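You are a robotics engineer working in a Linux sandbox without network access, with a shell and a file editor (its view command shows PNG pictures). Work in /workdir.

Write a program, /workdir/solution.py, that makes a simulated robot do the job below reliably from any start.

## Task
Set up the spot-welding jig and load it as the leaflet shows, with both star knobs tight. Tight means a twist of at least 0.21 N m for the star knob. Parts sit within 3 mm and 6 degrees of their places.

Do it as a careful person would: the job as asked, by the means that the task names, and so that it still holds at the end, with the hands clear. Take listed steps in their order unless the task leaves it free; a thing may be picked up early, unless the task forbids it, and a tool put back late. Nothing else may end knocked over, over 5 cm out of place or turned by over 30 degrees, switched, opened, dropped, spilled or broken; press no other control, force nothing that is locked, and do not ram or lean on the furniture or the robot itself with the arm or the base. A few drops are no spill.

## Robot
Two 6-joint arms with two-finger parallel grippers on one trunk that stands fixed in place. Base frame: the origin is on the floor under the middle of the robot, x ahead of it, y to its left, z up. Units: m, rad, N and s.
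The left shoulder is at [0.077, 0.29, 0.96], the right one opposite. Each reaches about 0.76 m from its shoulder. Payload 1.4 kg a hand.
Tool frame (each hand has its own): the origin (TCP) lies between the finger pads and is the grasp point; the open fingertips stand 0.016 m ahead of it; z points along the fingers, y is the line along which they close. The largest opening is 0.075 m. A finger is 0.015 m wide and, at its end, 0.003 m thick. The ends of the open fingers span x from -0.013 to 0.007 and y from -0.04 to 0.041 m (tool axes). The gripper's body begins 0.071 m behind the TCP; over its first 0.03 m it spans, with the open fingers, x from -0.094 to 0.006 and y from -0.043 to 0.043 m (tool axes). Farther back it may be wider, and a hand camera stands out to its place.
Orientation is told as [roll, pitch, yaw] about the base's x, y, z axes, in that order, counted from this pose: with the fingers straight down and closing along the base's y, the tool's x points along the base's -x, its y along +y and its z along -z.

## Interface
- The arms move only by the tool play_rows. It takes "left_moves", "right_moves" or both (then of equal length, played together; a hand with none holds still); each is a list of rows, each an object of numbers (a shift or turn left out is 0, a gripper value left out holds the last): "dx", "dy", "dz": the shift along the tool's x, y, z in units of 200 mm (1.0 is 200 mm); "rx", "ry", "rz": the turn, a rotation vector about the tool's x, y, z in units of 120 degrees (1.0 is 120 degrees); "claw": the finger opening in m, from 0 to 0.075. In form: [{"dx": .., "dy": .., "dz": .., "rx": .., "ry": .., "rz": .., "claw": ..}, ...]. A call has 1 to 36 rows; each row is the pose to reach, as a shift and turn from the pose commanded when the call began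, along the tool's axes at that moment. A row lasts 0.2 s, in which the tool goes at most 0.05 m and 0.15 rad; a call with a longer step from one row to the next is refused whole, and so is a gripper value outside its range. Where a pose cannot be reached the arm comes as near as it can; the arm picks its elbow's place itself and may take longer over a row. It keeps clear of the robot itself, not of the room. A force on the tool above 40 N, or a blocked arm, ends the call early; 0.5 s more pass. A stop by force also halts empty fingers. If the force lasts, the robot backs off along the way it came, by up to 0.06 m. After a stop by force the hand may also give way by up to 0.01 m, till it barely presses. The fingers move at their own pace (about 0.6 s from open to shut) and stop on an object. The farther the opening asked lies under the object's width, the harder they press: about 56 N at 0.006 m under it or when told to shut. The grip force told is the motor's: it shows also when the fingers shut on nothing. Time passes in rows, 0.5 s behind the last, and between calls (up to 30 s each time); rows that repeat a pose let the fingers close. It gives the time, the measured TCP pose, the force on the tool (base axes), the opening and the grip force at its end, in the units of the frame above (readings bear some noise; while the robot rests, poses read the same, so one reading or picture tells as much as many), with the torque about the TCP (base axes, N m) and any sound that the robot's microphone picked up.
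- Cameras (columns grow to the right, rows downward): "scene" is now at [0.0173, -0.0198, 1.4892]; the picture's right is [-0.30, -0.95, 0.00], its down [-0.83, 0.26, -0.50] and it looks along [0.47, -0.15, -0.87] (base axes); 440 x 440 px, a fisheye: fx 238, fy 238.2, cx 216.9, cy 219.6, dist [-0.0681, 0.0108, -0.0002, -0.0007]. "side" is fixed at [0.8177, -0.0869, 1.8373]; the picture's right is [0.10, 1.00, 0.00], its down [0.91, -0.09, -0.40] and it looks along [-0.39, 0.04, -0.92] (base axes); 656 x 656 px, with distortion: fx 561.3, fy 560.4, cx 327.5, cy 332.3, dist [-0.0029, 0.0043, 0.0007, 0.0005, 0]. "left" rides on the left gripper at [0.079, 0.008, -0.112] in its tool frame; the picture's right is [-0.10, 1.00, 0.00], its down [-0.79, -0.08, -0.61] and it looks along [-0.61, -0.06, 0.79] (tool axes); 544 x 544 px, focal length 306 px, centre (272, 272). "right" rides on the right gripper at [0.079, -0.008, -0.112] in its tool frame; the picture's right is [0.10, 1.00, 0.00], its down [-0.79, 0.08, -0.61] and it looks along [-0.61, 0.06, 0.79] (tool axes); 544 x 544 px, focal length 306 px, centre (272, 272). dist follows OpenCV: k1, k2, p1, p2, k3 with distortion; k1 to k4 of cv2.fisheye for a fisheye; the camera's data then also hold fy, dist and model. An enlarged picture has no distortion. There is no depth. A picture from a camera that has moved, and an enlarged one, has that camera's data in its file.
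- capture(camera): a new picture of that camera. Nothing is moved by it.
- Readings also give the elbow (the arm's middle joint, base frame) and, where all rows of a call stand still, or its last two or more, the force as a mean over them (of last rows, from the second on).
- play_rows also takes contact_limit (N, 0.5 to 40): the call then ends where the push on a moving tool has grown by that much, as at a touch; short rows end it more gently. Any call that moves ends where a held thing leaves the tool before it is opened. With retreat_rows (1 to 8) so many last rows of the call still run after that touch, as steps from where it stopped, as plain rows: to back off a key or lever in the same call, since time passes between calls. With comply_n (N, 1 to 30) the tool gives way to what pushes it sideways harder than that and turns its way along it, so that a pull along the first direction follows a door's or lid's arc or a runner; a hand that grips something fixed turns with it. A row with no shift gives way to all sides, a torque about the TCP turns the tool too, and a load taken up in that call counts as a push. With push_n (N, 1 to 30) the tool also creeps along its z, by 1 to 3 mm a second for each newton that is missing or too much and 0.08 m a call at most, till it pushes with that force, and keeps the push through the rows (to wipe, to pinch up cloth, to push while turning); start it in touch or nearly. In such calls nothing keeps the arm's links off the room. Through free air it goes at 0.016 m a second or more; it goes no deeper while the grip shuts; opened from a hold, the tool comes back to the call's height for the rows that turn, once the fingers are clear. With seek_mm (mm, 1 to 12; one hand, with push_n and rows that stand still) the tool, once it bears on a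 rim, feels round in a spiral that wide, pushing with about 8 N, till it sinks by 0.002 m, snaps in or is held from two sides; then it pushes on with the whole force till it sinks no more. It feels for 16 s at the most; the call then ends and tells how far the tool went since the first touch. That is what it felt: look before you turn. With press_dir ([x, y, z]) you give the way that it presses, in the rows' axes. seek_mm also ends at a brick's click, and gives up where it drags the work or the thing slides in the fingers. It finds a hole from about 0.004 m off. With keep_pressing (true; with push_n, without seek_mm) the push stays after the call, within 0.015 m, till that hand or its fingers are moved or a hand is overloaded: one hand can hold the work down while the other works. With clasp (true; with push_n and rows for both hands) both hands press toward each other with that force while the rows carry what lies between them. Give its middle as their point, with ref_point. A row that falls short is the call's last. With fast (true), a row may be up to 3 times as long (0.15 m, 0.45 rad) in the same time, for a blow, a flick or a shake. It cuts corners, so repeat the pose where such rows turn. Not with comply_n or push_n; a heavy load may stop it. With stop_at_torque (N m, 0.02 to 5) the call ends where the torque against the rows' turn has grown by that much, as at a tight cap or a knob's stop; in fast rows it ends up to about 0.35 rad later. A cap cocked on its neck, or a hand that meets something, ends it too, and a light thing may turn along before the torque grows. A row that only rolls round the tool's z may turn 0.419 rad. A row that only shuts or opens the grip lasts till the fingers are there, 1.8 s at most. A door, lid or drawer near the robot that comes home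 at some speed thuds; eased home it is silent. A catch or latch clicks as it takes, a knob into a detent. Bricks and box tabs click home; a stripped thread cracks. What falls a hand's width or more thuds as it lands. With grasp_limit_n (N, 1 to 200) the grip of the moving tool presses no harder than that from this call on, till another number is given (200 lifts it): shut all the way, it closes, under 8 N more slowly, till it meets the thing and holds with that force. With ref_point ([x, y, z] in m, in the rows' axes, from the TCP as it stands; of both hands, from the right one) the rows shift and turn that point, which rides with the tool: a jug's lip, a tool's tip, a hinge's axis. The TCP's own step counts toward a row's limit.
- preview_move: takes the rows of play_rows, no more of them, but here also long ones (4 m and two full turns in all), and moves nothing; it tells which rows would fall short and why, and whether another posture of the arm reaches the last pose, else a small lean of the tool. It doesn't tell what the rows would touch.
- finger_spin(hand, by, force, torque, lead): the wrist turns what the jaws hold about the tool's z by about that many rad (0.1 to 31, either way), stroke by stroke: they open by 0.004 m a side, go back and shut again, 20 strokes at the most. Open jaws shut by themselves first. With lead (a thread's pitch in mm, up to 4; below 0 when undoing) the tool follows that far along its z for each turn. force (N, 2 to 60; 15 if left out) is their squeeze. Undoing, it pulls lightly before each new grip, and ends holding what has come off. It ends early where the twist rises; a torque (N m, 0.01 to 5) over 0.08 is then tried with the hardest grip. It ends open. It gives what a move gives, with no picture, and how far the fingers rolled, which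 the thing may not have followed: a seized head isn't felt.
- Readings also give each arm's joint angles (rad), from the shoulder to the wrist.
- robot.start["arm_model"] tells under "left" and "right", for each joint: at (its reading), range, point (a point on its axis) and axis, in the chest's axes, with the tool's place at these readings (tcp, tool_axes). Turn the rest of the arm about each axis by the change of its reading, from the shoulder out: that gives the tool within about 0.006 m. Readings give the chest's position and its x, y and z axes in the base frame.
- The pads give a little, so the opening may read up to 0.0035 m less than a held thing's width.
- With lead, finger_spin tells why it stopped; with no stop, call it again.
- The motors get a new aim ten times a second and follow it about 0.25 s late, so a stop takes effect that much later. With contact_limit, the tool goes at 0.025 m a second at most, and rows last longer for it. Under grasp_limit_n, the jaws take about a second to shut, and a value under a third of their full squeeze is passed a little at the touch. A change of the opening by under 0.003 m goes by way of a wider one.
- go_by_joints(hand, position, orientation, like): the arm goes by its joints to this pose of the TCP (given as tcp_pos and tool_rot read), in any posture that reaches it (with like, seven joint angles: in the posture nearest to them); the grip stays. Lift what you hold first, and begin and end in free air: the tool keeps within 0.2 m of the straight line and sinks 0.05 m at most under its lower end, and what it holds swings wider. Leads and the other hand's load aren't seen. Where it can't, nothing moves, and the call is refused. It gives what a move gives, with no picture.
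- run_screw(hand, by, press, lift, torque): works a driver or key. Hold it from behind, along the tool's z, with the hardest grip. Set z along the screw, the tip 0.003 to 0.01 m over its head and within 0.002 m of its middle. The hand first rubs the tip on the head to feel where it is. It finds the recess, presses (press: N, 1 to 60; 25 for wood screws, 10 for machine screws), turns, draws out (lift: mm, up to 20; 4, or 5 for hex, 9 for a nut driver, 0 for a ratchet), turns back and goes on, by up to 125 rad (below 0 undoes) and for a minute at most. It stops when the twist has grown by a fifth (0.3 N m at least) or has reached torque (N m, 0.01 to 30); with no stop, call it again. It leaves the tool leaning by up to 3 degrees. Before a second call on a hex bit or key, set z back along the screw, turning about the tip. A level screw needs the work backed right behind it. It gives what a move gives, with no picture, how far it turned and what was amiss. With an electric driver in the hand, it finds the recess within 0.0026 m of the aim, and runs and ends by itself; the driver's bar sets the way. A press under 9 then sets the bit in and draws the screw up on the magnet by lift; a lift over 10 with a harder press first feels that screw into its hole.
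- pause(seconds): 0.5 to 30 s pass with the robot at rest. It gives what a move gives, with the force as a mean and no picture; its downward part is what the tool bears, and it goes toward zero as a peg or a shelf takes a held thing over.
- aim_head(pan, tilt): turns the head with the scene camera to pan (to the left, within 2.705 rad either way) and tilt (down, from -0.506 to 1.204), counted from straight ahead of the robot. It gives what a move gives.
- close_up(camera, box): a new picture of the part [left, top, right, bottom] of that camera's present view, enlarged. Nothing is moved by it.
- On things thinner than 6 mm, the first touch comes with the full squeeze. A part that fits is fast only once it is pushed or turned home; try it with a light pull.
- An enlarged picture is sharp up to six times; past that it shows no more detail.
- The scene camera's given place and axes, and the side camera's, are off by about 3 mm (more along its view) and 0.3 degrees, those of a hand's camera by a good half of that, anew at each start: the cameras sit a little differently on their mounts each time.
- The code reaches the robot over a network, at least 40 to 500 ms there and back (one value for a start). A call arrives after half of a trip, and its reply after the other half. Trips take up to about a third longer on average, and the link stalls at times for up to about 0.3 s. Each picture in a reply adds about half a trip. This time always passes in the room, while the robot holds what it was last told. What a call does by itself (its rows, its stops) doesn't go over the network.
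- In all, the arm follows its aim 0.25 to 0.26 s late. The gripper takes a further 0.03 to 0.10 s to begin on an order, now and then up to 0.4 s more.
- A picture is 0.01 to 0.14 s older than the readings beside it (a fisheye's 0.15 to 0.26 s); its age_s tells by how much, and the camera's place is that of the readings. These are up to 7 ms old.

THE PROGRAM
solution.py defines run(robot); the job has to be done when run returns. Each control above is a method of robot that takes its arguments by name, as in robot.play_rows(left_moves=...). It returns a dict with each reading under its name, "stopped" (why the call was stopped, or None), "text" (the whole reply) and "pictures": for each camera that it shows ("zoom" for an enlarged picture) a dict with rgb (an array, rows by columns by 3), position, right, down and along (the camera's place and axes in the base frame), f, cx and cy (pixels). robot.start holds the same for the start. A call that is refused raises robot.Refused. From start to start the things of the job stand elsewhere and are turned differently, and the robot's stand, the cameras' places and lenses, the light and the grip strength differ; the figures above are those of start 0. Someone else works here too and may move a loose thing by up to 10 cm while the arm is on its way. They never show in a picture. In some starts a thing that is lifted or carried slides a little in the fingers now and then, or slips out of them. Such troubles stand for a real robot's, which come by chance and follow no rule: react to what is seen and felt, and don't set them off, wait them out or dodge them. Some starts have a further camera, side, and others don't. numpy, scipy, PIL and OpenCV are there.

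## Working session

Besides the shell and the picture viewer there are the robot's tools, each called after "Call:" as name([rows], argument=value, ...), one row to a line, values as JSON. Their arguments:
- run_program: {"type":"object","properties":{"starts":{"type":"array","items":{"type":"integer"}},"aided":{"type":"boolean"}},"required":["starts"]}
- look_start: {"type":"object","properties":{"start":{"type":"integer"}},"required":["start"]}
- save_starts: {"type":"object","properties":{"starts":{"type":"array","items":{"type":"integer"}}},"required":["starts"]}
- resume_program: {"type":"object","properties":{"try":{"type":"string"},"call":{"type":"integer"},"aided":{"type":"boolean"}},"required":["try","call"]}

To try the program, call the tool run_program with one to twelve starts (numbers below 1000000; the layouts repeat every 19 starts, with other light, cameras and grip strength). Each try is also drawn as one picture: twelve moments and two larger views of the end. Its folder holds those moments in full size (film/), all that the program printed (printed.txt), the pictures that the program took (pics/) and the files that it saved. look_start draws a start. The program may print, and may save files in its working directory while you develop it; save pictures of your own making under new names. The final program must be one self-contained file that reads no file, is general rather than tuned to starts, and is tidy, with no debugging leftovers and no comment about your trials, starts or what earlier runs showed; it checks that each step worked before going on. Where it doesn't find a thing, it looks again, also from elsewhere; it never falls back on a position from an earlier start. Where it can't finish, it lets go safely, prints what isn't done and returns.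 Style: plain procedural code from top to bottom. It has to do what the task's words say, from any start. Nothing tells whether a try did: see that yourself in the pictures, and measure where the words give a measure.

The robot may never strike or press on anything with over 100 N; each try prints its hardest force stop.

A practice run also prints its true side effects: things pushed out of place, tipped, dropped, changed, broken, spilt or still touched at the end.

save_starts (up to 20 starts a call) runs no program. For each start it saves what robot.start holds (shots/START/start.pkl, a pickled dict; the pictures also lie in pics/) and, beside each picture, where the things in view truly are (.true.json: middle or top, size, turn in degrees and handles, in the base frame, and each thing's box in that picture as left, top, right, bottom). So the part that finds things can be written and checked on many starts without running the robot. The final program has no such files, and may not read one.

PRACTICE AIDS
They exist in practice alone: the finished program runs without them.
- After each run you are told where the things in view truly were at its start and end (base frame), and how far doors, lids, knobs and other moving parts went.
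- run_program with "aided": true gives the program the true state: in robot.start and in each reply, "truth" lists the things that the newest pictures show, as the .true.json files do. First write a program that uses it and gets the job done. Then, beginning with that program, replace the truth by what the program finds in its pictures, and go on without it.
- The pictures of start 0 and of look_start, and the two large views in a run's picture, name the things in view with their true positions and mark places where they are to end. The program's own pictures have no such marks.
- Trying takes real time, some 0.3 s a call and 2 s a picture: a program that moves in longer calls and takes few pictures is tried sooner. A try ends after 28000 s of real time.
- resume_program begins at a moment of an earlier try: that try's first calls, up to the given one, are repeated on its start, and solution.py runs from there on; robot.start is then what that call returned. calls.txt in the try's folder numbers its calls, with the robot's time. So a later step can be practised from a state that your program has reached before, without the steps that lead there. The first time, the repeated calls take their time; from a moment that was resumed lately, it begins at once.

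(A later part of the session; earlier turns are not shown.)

```bash
cd /workdir && ls && wc -l src/*.py && ls runs | tail -30
```

```text
build.py
dbg
dev
lst.py
mkres.py
mont.py
old
pics
runs
shots
solution.py
src
start0
v
   90 src/p1_geom.py
  151 src/p2_shapes.py
  184 src/p3_vision.py
  273 src/p4_arm.py
  272 src/p5_survey.py
  252 src/p6_plan.py
  598 src/p7_act.py
 1820 total
015_start25
015_start26
015_start27
015_start29
016_start0
017_start3
018_start19
018_start20
018_start23
018_start30
018_start31
018_start33
018_start36
018_start37
019_start38
019_start42
019_start48
019_start49
019_start52
019_start53
019_start54
019_start55
020_start39
020_start40
020_start41
020_start44
020_start46
020_start47
020_start51
020_start57
```

```bash
cd /workdir && cat src/p7_act.py
```

```text
# ---------------------------------------------------------------- moving the arms over the table

def travel(arm, T, load=(), claw=None):
    """Goes to T, passing close over whatever is in the way, and round what is tall."""
    regain(arm)
    gap = max(finger_gap(arm), claw or 0)
    points = np.vstack([body_skin(arm, gap), finger_skin(gap)[::3], np.reshape(load, (-1, 3))])
    start, end = joints_now(arm), joints_for(arm, T)[0]
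    straight = true_pose(arm, np.array([start] + joint_path(arm, start, end, 0.025, 0.1)), arm.errors)
    index = np.arange(len(straight))
    apart = np.maximum(np.abs(index[:, None] - index) - 1, 0)
    bulge = np.clip(np.minimum(index, index[::-1]) / 3, 0, 1)[:, None] * inward(arm, straight)
    ways = []
    for pull in (0, 0.03, 0.06, 0.1, -0.04):
        poses = frame(pull * bulge) @ straight
        need = (0.028 - clearance(poses, points, 20)).clip(0, 0.12)
        lift = (need - 0.012 * apart).max(1)
        q = joints_for(arm, over(arm, poses, lift))[0].clip(arm.limits[:, 0] + 0.02, arm.limits[:, 1] - 0.02)
        tight = (0.012 - clearance(true_pose(arm, q, arm.errors), points, 10)).clip(0, 0.03)
        ways.append((lift.mean() + abs(pull) / 4 + 20 * tight.sum(), q))
    q = braced(arm, min(ways, key=lambda way: way[0])[1])
    path = joint_path(arm, aimed(arm), q[0], 0.02) + [*q, q[-1]] + joint_path(arm, q[-1], braced(arm, end), 0.02)
    return play(arm, path + path[-1:] * 2, claw)


def park(arm):
    """Swings the arm aside, out of the head's view and the other arm's way."""
    a = 85 * DEG * arm.side
    T = tool_pose(arm.base * (1, 1, 0) + (0.22 * np.cos(a), 0.22 * np.sin(a), 0.99), a, 0.0)
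    for _ in range(3):
        if arm.parked:
            return
        arm.parked = travel(arm, T) if job.heights else play(arm, [solve(arm, T)[0]])
        if arm.sightings:
            calibrate(arm)


def viewpoints(arm, points, lowest):
    """Poses in free air from which the hand's camera looks down on these points, and the share that each shows."""
    spread = RANDOM.uniform((-0.3, -0.4, lowest, -2.3, -0.5), (0.15, 0.4, 0.2, 2.3, 0.8), (8000, 5))
    poses = tool_pose(np.r_[points[:, :2].mean(0), job.plate[2, 3]] + spread[:, :3], spread[:, 3], spread[:, 4])
    seen = apply(inv(poses @ arm.mount), points)
    u, v = seen[..., 0] / np.abs(seen[..., 2]), seen[..., 1] / np.abs(seen[..., 2])
    shown = ((np.abs(u) < 0.8) & (v > -0.8) & (v < -0.1) & (seen[..., 2] > 0) & (seen[..., 2] < 0.36)).mean(1)
    good = (solve(arm, poses)[1] > 0.17) & (shown > 0.4) & (poses[:, 0, 3] > 0.25)
    good[good] = clearance(poses[good], np.vstack([body_skin(arm, 0.075), finger_skin(0.075)]) * 1.25, 20) > 0.035
    return poses[good], shown[good]


def sight_jig(arm, view, load=()):
    """The jig's pose as the hand's camera sees it, or None."""
    posts = [part for part in job.parts if part.seated and part.kind in POSTS]
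    others = [part for part in job.parts if part not in posts and part is not job.held]
    hidden = solids_of(things(others)[1:] + list(load))
    items = [(sh, inv(job.plate) @ T) for sh, T in things(posts)]
    wrist, rough = frame(apply(view.tool, -arm.tcp)), len(arm.sightings) < 2
    for wide in (1, 1, 1.5) if rough else (0.15, 0.4):
        sigma, shrinks = doubt(12, 10, 2.5, 2.5) * wide, (10, 7, 5, 3, 2) if wide > 0.3 else (3, 2)
        start = search(PLATE, job.plate, [view], wrist, sigma, shrinks, hidden + solids_of(things(posts)[1:]),
                       4000 if rough else 600)[0]
        fit = refine(items, job.plate, [view], frame(view.tool[:3, 3]), sigma, start, hidden)
        if fit.share > 0.7 and fit.count > 60:
            note_sighting(arm, view, fit)
            return fit.T
    return None


def learn_arm(arm):
    """Calibrates an arm by looking at the plate from several postures."""
    poses, novelty = viewpoints(arm, apply(job.plate, PLATE.edges[::20, :3]), 0.13)
    q = solve(arm, poses)[0] * (2, 2, 1, 1, 1.5, 0.7)
    for _ in range(min(9, len(poses))):
        if len(arm.sightings) >= 5:
            break
        i = novelty.argmax()
        novelty = np.minimum(norm(q - q[i]), novelty if arm.sightings else np.inf)
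        if travel(arm, poses[i], claw=0.075) and sight_jig(arm, hand_view(arm)) is not None:
            calibrate(arm)
    park(arm)


# ---------------------------------------------------------------- taking and setting down a part

def best_fit(part, view, pivot, guesses, hidden=()):
    """Fits the part near each of the guesses (a pose and its doubt); a later one has to explain clearly more."""
    best, most = None, 0
    for T, sigma in guesses:
        found = search(part.shape, T, [view], pivot, sigma, (8, 5, 3, 2)[int(sigma[:3].max() < 5 * MM):], hidden, 800)[0]
        for start in (T, found):
            fit = refine([(part.shape, np.eye(4))], T, [view], pivot, sigma, start, hidden)
            merit = fit.share ** 2 * fit.count ** 0.3
            if fit.share > 0.62 and fit.count > 25 and merit > 1.08 * most:
                best, most = fit.T, merit
    return best


def look_at(arm, part, T):
    """The pose of a resting part, fitted near T in a new picture of the hand's camera; None if it isn't there."""
    tilt, yaw = 0.4 if np.abs(T[2, :3]).max() > 0.999 else 3, 2.5 * turnable(part)
    guesses = [(T, doubt(3, 1.5, tilt, yaw)), (T, doubt(9, 4.5, tilt, yaw))] + [(T, doubt(2, 3, tilt, 15))] * (part.kind == "knob")
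    return best_fit(part, hand_view(arm), frame(centre_of(part.shape, T)), guesses, solids_of(things(others_than(part))))


def in_hand(part, view, *helds):
    """The part's pose in the tool's frame, fitted near the poses held, allowing for a slide; None if it is gone."""
    firm, slid, swung = np.array([(1.5, 1, 1.2, 0.8, 1, 0.8), (5, 1.5, 6, 2, 7, 2), (6, 2, 8, 4, 20, 4)]) * np.repeat((MM, DEG), 3)
    for sigmas in ((firm, slid), (swung, swung)):
        T = best_fit(part, view, view.tool, [(view.tool @ held, sigma) for sigma in sigmas for held in helds])
        if T is not None:
            return inv(view.tool) @ T
    return None


def holding(pick):
    return job.held is not None and abs(finger_gap(pick.arm) - pick.grasp.width) < 6 * MM


def let_go(arm, gap):
    """Stops pressing, opens the fingers and rises clear of the part."""
    job.held = None
    play(arm, joint_path(arm, aimed(arm), joints_now(arm), 0.01))
    set_fingers(arm, gap)
    rise(arm, HOVER)


def approach(pick, part):
    """Brings the open hand over the part, guided by its camera; gives the part's pose, or None."""
    arm, T = pick.arm, pick.T
    if not travel(arm, over(arm, T @ pick.G, HOVER), claw=pick.gap):
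        return None
    for _ in range(4):
        seen = look_at(arm, part, T)
        if seen is not None:
            shift, T = norm(offset(seen @ pick.G, T @ pick.G)[:3]), seen
            if norm(offset(T, pick.T)[:3]) > 25 * MM or joints_for(arm, T @ pick.G)[1] < 0:
                break
            if shift < 4 * MM:
                return T
        if not settle(arm, over(arm, T @ pick.G, HOVER - 8 * MM), 0.01):
            break
    part.sure = False
    return None


def grip(pick, part):
    """Closes the fingers on the part, and notes the pose in which it was seen; False if they don't hold it."""
    arm, T = pick.arm, approach(pick, part)
    if T is None:
        return False
    pick.T, tool = T, T @ pick.G
    path = run_in(arm, over(arm, tool, 30 * MM), aimed(arm)) + upright_path(arm, tool, 30 * MM, 1 * MM, 4 * MM)
    if not play(arm, path + path[-1:]) or offset(where(arm), tool)[2] > 6 * MM:
        return False
    if norm(offset(where(arm), tool)[:3]) > 2.5 * MM:
        settle(arm, tool, 2 * MM, 2)
    set_fingers(arm, 0, 5)
    job.held = part
    return holding(pick)


def put_back(pick):
    """Lowers the hand, which hovers where it gripped, with what it holds."""
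    path = upright_path(pick.arm, pick.T @ pick.G, HOVER, 0, 4 * MM)
    play(pick.arm, path + path[-1:])


def take(pick, part):
    """Grips the part and lifts it; gives its pose in the tool's frame, or None."""
    if not grip(pick, part):
        return None
    arm, seen = pick.arm, inv(where(pick.arm)) @ pick.T
    helds = [frame(offset(seen, inv(pick.G))[:3] * (1, 0, 1)) @ inv(pick.grasp.G)] + [seen] * (pick.G is not pick.grasp.G)
    held = in_hand(part, hand_view(arm), *helds) if rise(arm, HOVER) and holding(pick) else None
    if held is None and holding(pick):
        put_back(pick)
    return held


def best_put(hop, held, places, purpose):
    """Of these places and their likenesses, the one that the part as it is held can best be put to.

    Failing that, a part that has swung in the fingers is set on the table as it hangs.
    """
    poses = (places[:, None] @ likenesses(hop.part, purpose)).reshape(-1, 4, 4)
    swung = poses @ hop.pick.grasp.G @ held
    sunk = job.table - apply(swung, hop.part.shape.corners)[..., 2].min(-1)
    for options in [poses] + [frame(np.outer(sunk.clip(0), Z)) @ swung] * (purpose != "seat"):
        cost = holding_costs(hop.pick.arm, hop.part.kind, lifted(options, 2 * MM), inv(held), hop.put.gap, purpose, -0.015)
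        if np.isfinite(cost).any():
            return options[cost.argmin()]
    return None


def press_home(arm, tool, depth, feel=False):
    """Lowers the part over its pins or into its hole, and may feel around for them; gives the height that is left."""
    if not settle(arm, lifted(tool, depth + 4 * MM), 0.7 * MM if depth else 3 * MM, 4):
        return np.inf
    path = upright_path(arm, tool, depth + 4 * MM, max(depth - 5 * MM, 0), 1.5 * MM)
    path += upright_path(arm, tool, max(depth - 5 * MM, 0), -3 * MM, 3 * MM)
    play(arm, path + path[-1:])
    if feel and job.held and offset(where(arm), tool)[2] > 2.5 * MM:
        play(arm, [aimed(arm)] * 2, push_n=8, seek_mm=6, press_dir=(-arm.aim[2, :3]).tolist())
    return offset(where(arm), tool)[2]


# The camera judges distance worst, so each press is shifted along its line of sight; in mm.
PRESSES = {"knob": (-0.7, -2, 0.6, -0.7, -3, 1.8), **{kind: (0.5, 1.7, -0.7, 0.5) for kind in POSTS},
           **{kind: (0, 0, 0) for kind in ("panel", "channel", "strap")}}


def set_down(arm, kind, target, held, depth, press):
    """Lowers the part onto the target; False if it doesn't get there. A post that has entered its hole drops home."""
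    if not depth:
        return press_home(arm, target @ inv(held), 0) < 6 * MM
    sight = (target @ inv(held) @ arm.mount)[:3, 2]
    target = frame(sight * (1, 1, 0) * PRESSES[kind][press] * MM) @ target
    if kind == "knob":
        return press_home(arm, target @ inv(held), depth) < 6 * MM and start_thread(arm, target, inv(held))
    if kind in POSTS:
        return press_home(arm, target @ inv(held), depth, press == 3) < depth - 3 * MM
    return press_home(arm, target @ inv(held), depth, True) < 3 * MM


def put(hop, held, places, purpose, depth=0.0):
    """Carries the part to one of the places and sets it there, still in the grip; on the jig it sinks by depth over its guide.

    Gives the pose held, and the place, or None if it was missed.
    """
    arm, part, shift, press = hop.pick.arm, hop.part, np.eye(4), 0
    for _ in range(len(PRESSES[part.kind]) + 4):
        goal = best_put(hop, held, places, purpose)
        if goal is None or not holding(hop.pick) or press == len(PRESSES[part.kind]):
            break
        tool = shift @ goal @ inv(held)
        if (travel(arm, over(arm, tool, depth + 22 * MM), apply(held, part.shape.edges[::3, :3])) and holding(hop.pick)
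                and settle(arm, over(arm, tool, depth + 14 * MM), 2.5 * MM, 2)):
            view = hand_view(arm)
            seen = in_hand(part, view, held)
            held = held if seen is None else seen
            jig = sight_jig(arm, view, [(part.shape, view.tool @ held)]) if depth else None
            shift = shift if jig is None else jig @ inv(job.plate)
            change = offset(shift @ goal @ inv(held), tool)
            if (depth and seen is None) or norm(change[:3]) > 4 * MM or norm(change[3:]) > 2.5 * DEG:
                continue
            if set_down(arm, part.kind, shift @ goal, held, depth, press) and holding(hop.pick):
                return held, goal
            press += 1
        if holding(hop.pick):
            rise(arm, 30 * MM)
    return held, None


# ---------------------------------------------------------------- the knobs

THREAD = 1.25 * MM / (2 * np.pi)
TWIST = 0.45
KNOB_GAP = 48 * MM


def arc(arm, axis, G, start, end, sink=0.0):
    """Joint angles that turn the tool about the upright axis, and lower it by sink on the way."""
    share = np.linspace(0, 1, int(abs(end - start) / 0.12) + 2)[1:]
    poses = frame(-sink * share[:, None] * Z) @ axis @ turn(Z, start + (end - start) * share) @ G
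    return list(braced(arm, joints_for(arm, poses)[0]))


def start_thread(arm, axis, G):
    """Turns the knob that is pressed on its stud, and tells by a light pull whether the thread has taken it."""
    path = arc(arm, lifted(axis, -5 * MM), G, 0, -LOBE)
    play(arm, path + path[-1:], stop_at_torque=TWIST)
    regain(arm)
    rise(arm, 16 * MM)
    return offset(where(arm), axis @ G)[2] < 6 * MM


def regrip(arm, axis, G, start, end):
    """Opens the fingers, turns them about the knob and closes them again."""
    set_fingers(arm, KNOB_GAP, 3)
    regain(arm)
    tool = axis @ turn(Z, end) @ G
    for angle in (start, end, end):
        path = arc(arm, axis, G, angle, end)
        play(arm, path + path[-1:])
        learn_sag(arm, tool)
        if norm(offset(where(arm), tool)[:3]) < 2.5 * MM:
            break
    set_fingers(arm, 0, 1)


def screw_down(arm, seat, height, G):
    """Turns the gripped knob, this high over its seat, stroke by stroke till the twist stops a fresh grip at once.

    Gives its turn and its height as they were felt, and whether that stop came.
    """
    angles = np.arange(-180, 181, 5) * DEG
    free = np.isfinite(sum(pose_costs(arm, lifted(seat, h) @ turn(Z, angles) @ G, KNOB_GAP, 0.01) for h in (0, height)))
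    high = max(angles[36 + np.r_[free[36:], False].argmin() - 1], 0)
    low = min(angles[36 - np.r_[free[36::-1], False].argmin() + 1], -LOBE)
    stroke = np.clip((high - low + 0.01) // LOBE, 1, 3) * LOBE
    end, at, stops = (high + low - stroke) / 2, 0, 0
    while height > -3.5 * MM and stops < 5 and abs(finger_gap(arm) - SHAPES["knob"].width) < 5 * MM:
        regain(arm)
        path = arc(arm, lifted(seat, max(height, 0)), G, at, end, THREAD * (at - end))
        stopped = not play(arm, path, stop_at_torque=TWIST)
        turned = np.pi / 2 + wrapped(at - heading(inv(seat) @ where(arm) @ inv(G)) - np.pi / 2) if stopped else at - end
        height, at = height - THREAD * turned, at - turned
        if stops and turned < 25 * DEG and "torque" in str(job.reply["stopped"]):
            return at, height, True
        start = at + max((end + stroke + 0.01 - at) // LOBE, 0) * LOBE
        regrip(arm, lifted(seat, max(height, 0) + MM), G, at, start)
        at, stops = start, stops + stopped
    return at, height, False


# ---------------------------------------------------------------- finding a part that fell or was moved

def lying(*angles):
    return list(turn(X, np.array(angles) * DEG))


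FALLEN = {"panel": lying(0), "channel": lying(0, 90, 180), "strap": lying(0, 90), "knob": lying(0, 44, 90, 180),
          "gold": lying(0, 90), "copper": lying(0, 90, 180), "black": lying(0, 90, 180)}


def suspects(kind):
    """Pixels of the overview at which a lost part of this kind may lie, the likeliest first."""
    view, odd = job.view, ~job.colours["wood"]
    if kind in job.whole:
        moved = [part for part in job.parts if not part.seated and norm(job.whole[kind].spots - part.T[:3, 3]).min() > 5 * MM]
        odd &= changes(view, job.whole[kind]) & (silhouettes(view, things(moved)[1:], 2) == 0)
    else:
        odd &= silhouettes(view, things(job.parts), 4) == 0
    odd = cv2.morphologyEx(cv2.morphologyEx(odd.astype(np.uint8), cv2.MORPH_OPEN, disc(1)), cv2.MORPH_CLOSE, disc(5))
    count, labels = cv2.connectedComponents(odd)
    weights, found = job.colours[kind] + 0.1, []
    area = np.prod(np.ptp(SHAPES[kind].corners[:, :2], axis=0)) * (view.f / norm(view.T[:3, 3] - job.plate[:3, 3])) ** 2
    for blob in (labels == label for label in range(1, count)):
        pixel = np.average(np.argwhere(blob)[:, ::-1], 0, weights[blob])
        if 25 < blob.sum() < 8 * area and cv2.dilate(job.top, disc(8))[cell(on_level(view, pixel[None], job.table + 0.02)[0])]:
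            found.append((min(weights[blob].sum(), area) * min(2 * area / blob.sum(), 1), pixel))
    return [pixel for _, pixel in sorted(found, key=lambda pair: -pair[0])]


def dropped(sh, attitude, pixel):
    """The pose in which a thing of this attitude shows at the overview's pixel and rests on what lies there."""
    levels = job.table + np.arange(0.002, 0.11, 0.002)
    poses = frame(np.vstack([on_level(job.view, pixel[None], z) for z in levels])) @ attitude @ frame(-Z * sh.middle)
    return poses[(clearance(poses, np.vstack([sh.skin, sh.edges[:, :3]]), 2) > -2 * MM).argmax()]


def view_from_above(spot, size):
    """A picture of this spot from the hand that sees it best, or None."""
    points, options = spot + patch((-0.5, 0, 0.5), (-0.5, 0, 0.5), 0) * size, []
    for arm in calibrated():
        poses, shown = viewpoints(arm, points, 0.05)
        away = spot - (poses @ arm.mount)[:, :3, 3]
        merits = shown - 2 * norm(away) - 3 * norm(away[:, :2]) + RANDOM.normal(0, 0.03, len(poses))
        options += zip(merits, [arm] * len(poses), poses)
    if not options:
        return None
    _, arm, T = max(options, key=lambda option: option[0])
    travel(arm, T, claw=0.075)
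    view = hand_view(arm)
    view.zoom = 2
    park(arm)
    return view


def identify(kind, pixel, guesses):
    """Fits a part, any way up, near a pixel of the overview and in a picture from the hand; None if none is there."""
    sh, size = SHAPES[kind], np.ptp(SHAPES[kind].corners, axis=0).max()
    map_heights(job.parts, strange=False)
    spot = centre_of(sh, dropped(sh, np.eye(4), pixel))
    guesses, starts = [T for T in guesses if norm(centre_of(sh, T) - spot) < size / 2 + 0.025], []
    for rest in FALLEN[kind]:
        turns = sh.turns if abs(rest[2, 2]) > 0.999 else 1
        for yaw in np.arange(0, 359 / turns, 20) * DEG if turns else [0]:
            starts.append((dropped(sh, turn(Z, yaw) @ rest, pixel), doubt(size / MM / 12 + 2, 5, 8, 9)))
    cv2.circle(job.strange, [int(i) for i in cell(spot)[::-1]], int(size / 2 / CELL), spot[2] - job.table + 0.03, -1)
    map_heights(job.parts)
    close = view_from_above(spot, size + 0.04)
    if close is None:
        return None
    views, hidden, colour = [job.view, close], solids_of(things(job.parts)), job.colours[kind]
    for shrinks, kept in (((4, 3, 2) if size > 0.07 else (2, 2, 1), 8), ((2, 1, 1), 4)):
        found = [(*search(sh, T, views, frame(centre_of(sh, T)), sigma, shrinks, hidden, 500, colour), sigma) for T, sigma in starts]
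        starts = [(T, sigma / 2) for T, _, sigma in sorted(found, key=lambda entry: -entry[1])[:kept]]
    fits = [refine([(sh, np.eye(4))], T, views, frame(centre_of(sh, T)), doubt(2, 2, 3, 3), hidden=hidden)
            for T in guesses + [T for T, _ in starts]]
    best = max(fits, key=lambda fit: fit.share ** 2 * sum(match(outline(sh, fit.T, view, hidden), fit.T[None], view, view.zoom)[0]
                                                          for view in views))
    if best.share < 0.7 or best.count < 60:
        return None
    return lifted(best.T, max(job.table - apply(best.T, sh.corners)[:, 2].min(), 0) * (best.T[2, 3] < job.table + 0.02))


def look_for(step):
    """Takes a close look at a part that is in doubt, or at the likeliest place of one that is lost."""
    part = next((part for part in job.parts if part.kind == step.kind and not part.sure), None)
    if part:
        job.parts.remove(part)
        pixels, guesses = project(job.view, centre_of(part.shape, part.T)[None]), [part.T]
    else:
        pixels, guesses = suspects(step.kind), []
    T = identify(step.kind, pixels[step.searches % len(pixels)], guesses + list(open_slots(step))) if len(pixels) else None
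    step.searches += T is None
    if T is not None:
        part = part or new_part(step.kind, T, 0)
        part.T = T
    fit = part and reexamine(part, doubt(0.5, 0, 0, 0))
    if T is not None or (part and fit.share > 0.7):
        check_seat(part, part.T, open_slots(step))
        part.sure, part.rating = True, fit.rating
        job.parts.append(part)


# ---------------------------------------------------------------- the job

def slot(x, y, z, yaw=0):
    return frame(np.array((x, y, z)) * MM) @ turn(Z, yaw * DEG)


# The leaflet's steps: kind of part, its places on the plate, and how deep it goes over its guide.
STEPS = [("gold", [slot(x, y, -14) for x in (-50, 50) for y in (-50, 50)], 14 * MM),
         ("copper", [slot(0, y, -14) for y in (-50, 50)], 14 * MM),
         ("black", [slot(0, y, -14) for y in (-100, 100)], 14 * MM),
         ("panel", [slot(0, 0, 28)], 14 * MM),
         ("channel", [slot(0, y, 29.2) for y in (-50, 50)], 13 * MM),
         ("strap", [slot(0, 133 * s, 29.2, 90 * s) for s in (-1, 1)], 22.5 * MM),
         ("knob", [slot(0, 136 * s, (KNOB_SEAT + KNOB_TRAVEL) / MM) for s in (-1, 1)], 2.6 * MM)]


def open_slots(step):
    seated = [part.T for part in job.parts if part.kind == step.kind and part.seated]
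    return np.array([T for T in step.slots if all(norm(offset(T, other)[:2]) > 0.01 for other in seated)])


def slack_knobs():
    return [part for part in job.parts if part.kind == "knob" and part.seated and not part.tight]


def finished(step):
    return len(open_slots(step)) == 0 and not (step.kind == "knob" and slack_knobs())


def check_seat(part, seen, slots):
    """Notes whether the part, as it was seen, sits at one of these places. A knob may be anywhere on its stud."""
    part.seated, room = False, KNOB_TRAVEL * (part.kind == "knob")
    for place in slots if seen is not None else ():
        poses = place @ likenesses(part, "seat")
        misses = offset(seen, poses)
        i = norm(misses[:, 3:]).argmin()
        sunk = np.clip(-misses[i, 2], 0, room)
        if norm(misses[i, :2]) < 4 * MM and abs(misses[i, 2] + sunk) < 4 * MM and norm(misses[i, 3:]) < 9 * DEG:
            part.seated, part.T = True, lifted(poses[i], -sunk)
    part.sure, part.tight = part.seated, part.tight and part.seated


def tighten(knob, slots):
    """Grips a knob that sits on its stud and screws it down. It is tight if the twist rose, and it was felt or is seen to be down."""
    map_heights(others_than(knob), knob)
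    table = holds(knob, knob.T[None], ways_to_hold(USUAL_GRASPS["knob"]), "screw")
    if np.isinf(table.costs).all():
        return
    pick, place = chosen(table, 0, table.costs[0].argmin()), slots[norm(offset(slots, knob.T)[:, :2]).argmin()]
    arm, job.handled = pick.arm, knob
    job.failures.append((arm.name, pick.T @ pick.G))
    if not grip(pick, knob):
        let_go(arm, pick.gap)
        return
    seat = lifted(place, -KNOB_TRAVEL) @ turn(Z, heading(inv(place) @ where(arm) @ inv(pick.G)))
    jig = sight_jig(arm, hand_view(arm), [(knob.shape, pick.T)])
    shift = np.eye(4) if jig is None else jig @ inv(job.plate)
    turned, height, stopped = screw_down(arm, shift @ seat, offset(knob.T, seat)[2], pick.G)
    let_go(arm, KNOB_GAP)
    knob.T = lifted(seat, max(height, 0)) @ turn(Z, turned)
    seen = look_at(arm, knob, knob.T)
    knob.tight = stopped and min(offset(T, seat)[2] for T in (knob.T, seen) if T is not None) < 2.5 * MM
    check_seat(knob, knob.T if knob.tight else seen, [place])


def set_aside(hop, held):
    """Sets a part that won't go to its place down on the table, or else back where it was taken."""
    arm, part = hop.pick.arm, hop.part
    held, goal = put(hop, held, free_places(part, RESTS[part.kind], 24), "stage")
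    if goal is None and holding(hop.pick):
        travel(arm, over(arm, hop.pick.T @ hop.pick.G, HOVER), apply(held, part.shape.edges[::3, :3]))
        put_back(hop.pick)
    part.T, part.sure = hop.pick.T if goal is None else goal, False


def carry_out(hop, depth):
    """Makes one hop, and looks whether a part that was to be seated is so."""
    arm, part, purpose = hop.pick.arm, hop.part, hop.put.purpose
    job.handled, part.T = part, hop.pick.T
    map_heights(job.parts)
    held = take(hop.pick, part)
    if held is None:
        job.failures.append((arm.name, part.T @ hop.pick.G))
        let_go(arm, hop.pick.gap)
        return
    map_heights(others_than(part))
    held, goal = put(hop, held, hop.put.T[None], purpose, depth * (purpose == "seat"))
    if goal is None and holding(hop.pick):
        job.failures.append((arm.name, hop.put.T @ hop.put.G))
        set_aside(hop, held)
    let_go(arm, hop.put.gap)
    if goal is not None:
        part.T, part.sure = goal, purpose != "tip" and abs(goal[2, 2] - hop.put.T[2, 2]) < 1e-3
        if purpose == "seat":
            check_seat(part, look_at(arm, part, goal), [goal])


def best_hop(parts, goals):
    for effort, enough in ((0, 6), (1, np.inf), (2, np.inf)):
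        hops = [hop for hop in (plan_hop(part, goals, effort) for part in parts) if hop and hop.cost < enough]
        if hops:
            return min(hops, key=lambda hop: hop.cost)
    return None


def advance(step):
    """Does the next thing that this step needs; False if there is nothing that can be done."""
    parts = [part for part in job.parts if part.kind == step.kind]
    if (len(parts) < len(step.slots) and step.searches < 4) or not all(part.sure for part in parts):
        look_for(step)
    elif step.kind == "knob" and slack_knobs():
        tighten(slack_knobs()[0], step.slots)
    else:
        loose, goals = [part for part in parts if not part.seated], open_slots(step)
        askew = [part for part in loose if apply(part.T, part.shape.corners)[:, 2].min() > job.table + 8 * MM]
        hop = best_hop(askew, goals) or best_hop(loose, goals)
        if hop is None:
            return False
        carry_out(hop, step.depth)
    map_heights(job.parts)
    return True


def work(steps):
    """Goes on with the first step that is unfinished, till none is left or it has had its share of tries."""
    while not all(finished(step) for step in steps):
        step = next(step for step in steps if not finished(step))
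        if step.tries > 6 * len(step.slots) + 12:
            return
        step.tries += 1
        if not advance(step):
            step.tries, step.searches = step.tries + 3, 0
            for part in job.parts:
                part.sure = part.sure and (part.seated or part.kind != step.kind)
            map_heights(job.parts)
            for arm in job.arms:
                learn_arm(arm)
        survey()


def give_up():
    """Sets down whatever a hand holds, and lets go."""
    for arm in [arm for arm in job.arms if not arm.parked]:
        regain(arm)
        if job.held:
            T = where(arm)
            play(arm, upright_path(arm, T, 0, job.table + 0.02 - T[2, 3], 5 * MM), contact_limit=12)
        let_go(arm, min(finger_gap(arm) + 2 * FINGER_ROOM, 0.075))


def begin():
    """Finds the jig and the parts and calibrates the arms; False if the jig isn't found."""
    for tilt in (1.035, 0.9, 1.17):
        call("aim_head", pan=0.0, tilt=tilt)
        job.view = overview()
        if find_plate(job.view):
            survey()
            for arm in job.arms:
                learn_arm(arm)
            survey()
            return True
    return False


def run(robot):
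    job.robot, job.reply, job.levelling = robot, robot.start, np.eye(4)
    job.lens = {key: robot.start["pictures"]["scene"][key] for key in ("f", "cx", "cy", "dist")}
    job.parts, job.failures, job.heights, job.whole, job.held, job.handled = [], [], {}, {}, None, None
    job.arms = [make_arm(name, robot.start) for name in ("left", "right")]
    if not begin():
        print("Nothing is done: the jig's plate was not found.")
        return
    steps = [Record(kind=kind, slots=job.plate @ np.array(slots), depth=depth, tries=0, searches=0) for kind, slots, depth in STEPS]
    try:
        work(steps)
    except robot.Refused as refusal:
        print("The robot refused a move:", refusal)
        give_up()
    left = [step.kind for step in steps if not finished(step)]
    print("Not done: " + ", ".join(left) if left else "The jig is set up and loaded, and both knobs are tight.")
```

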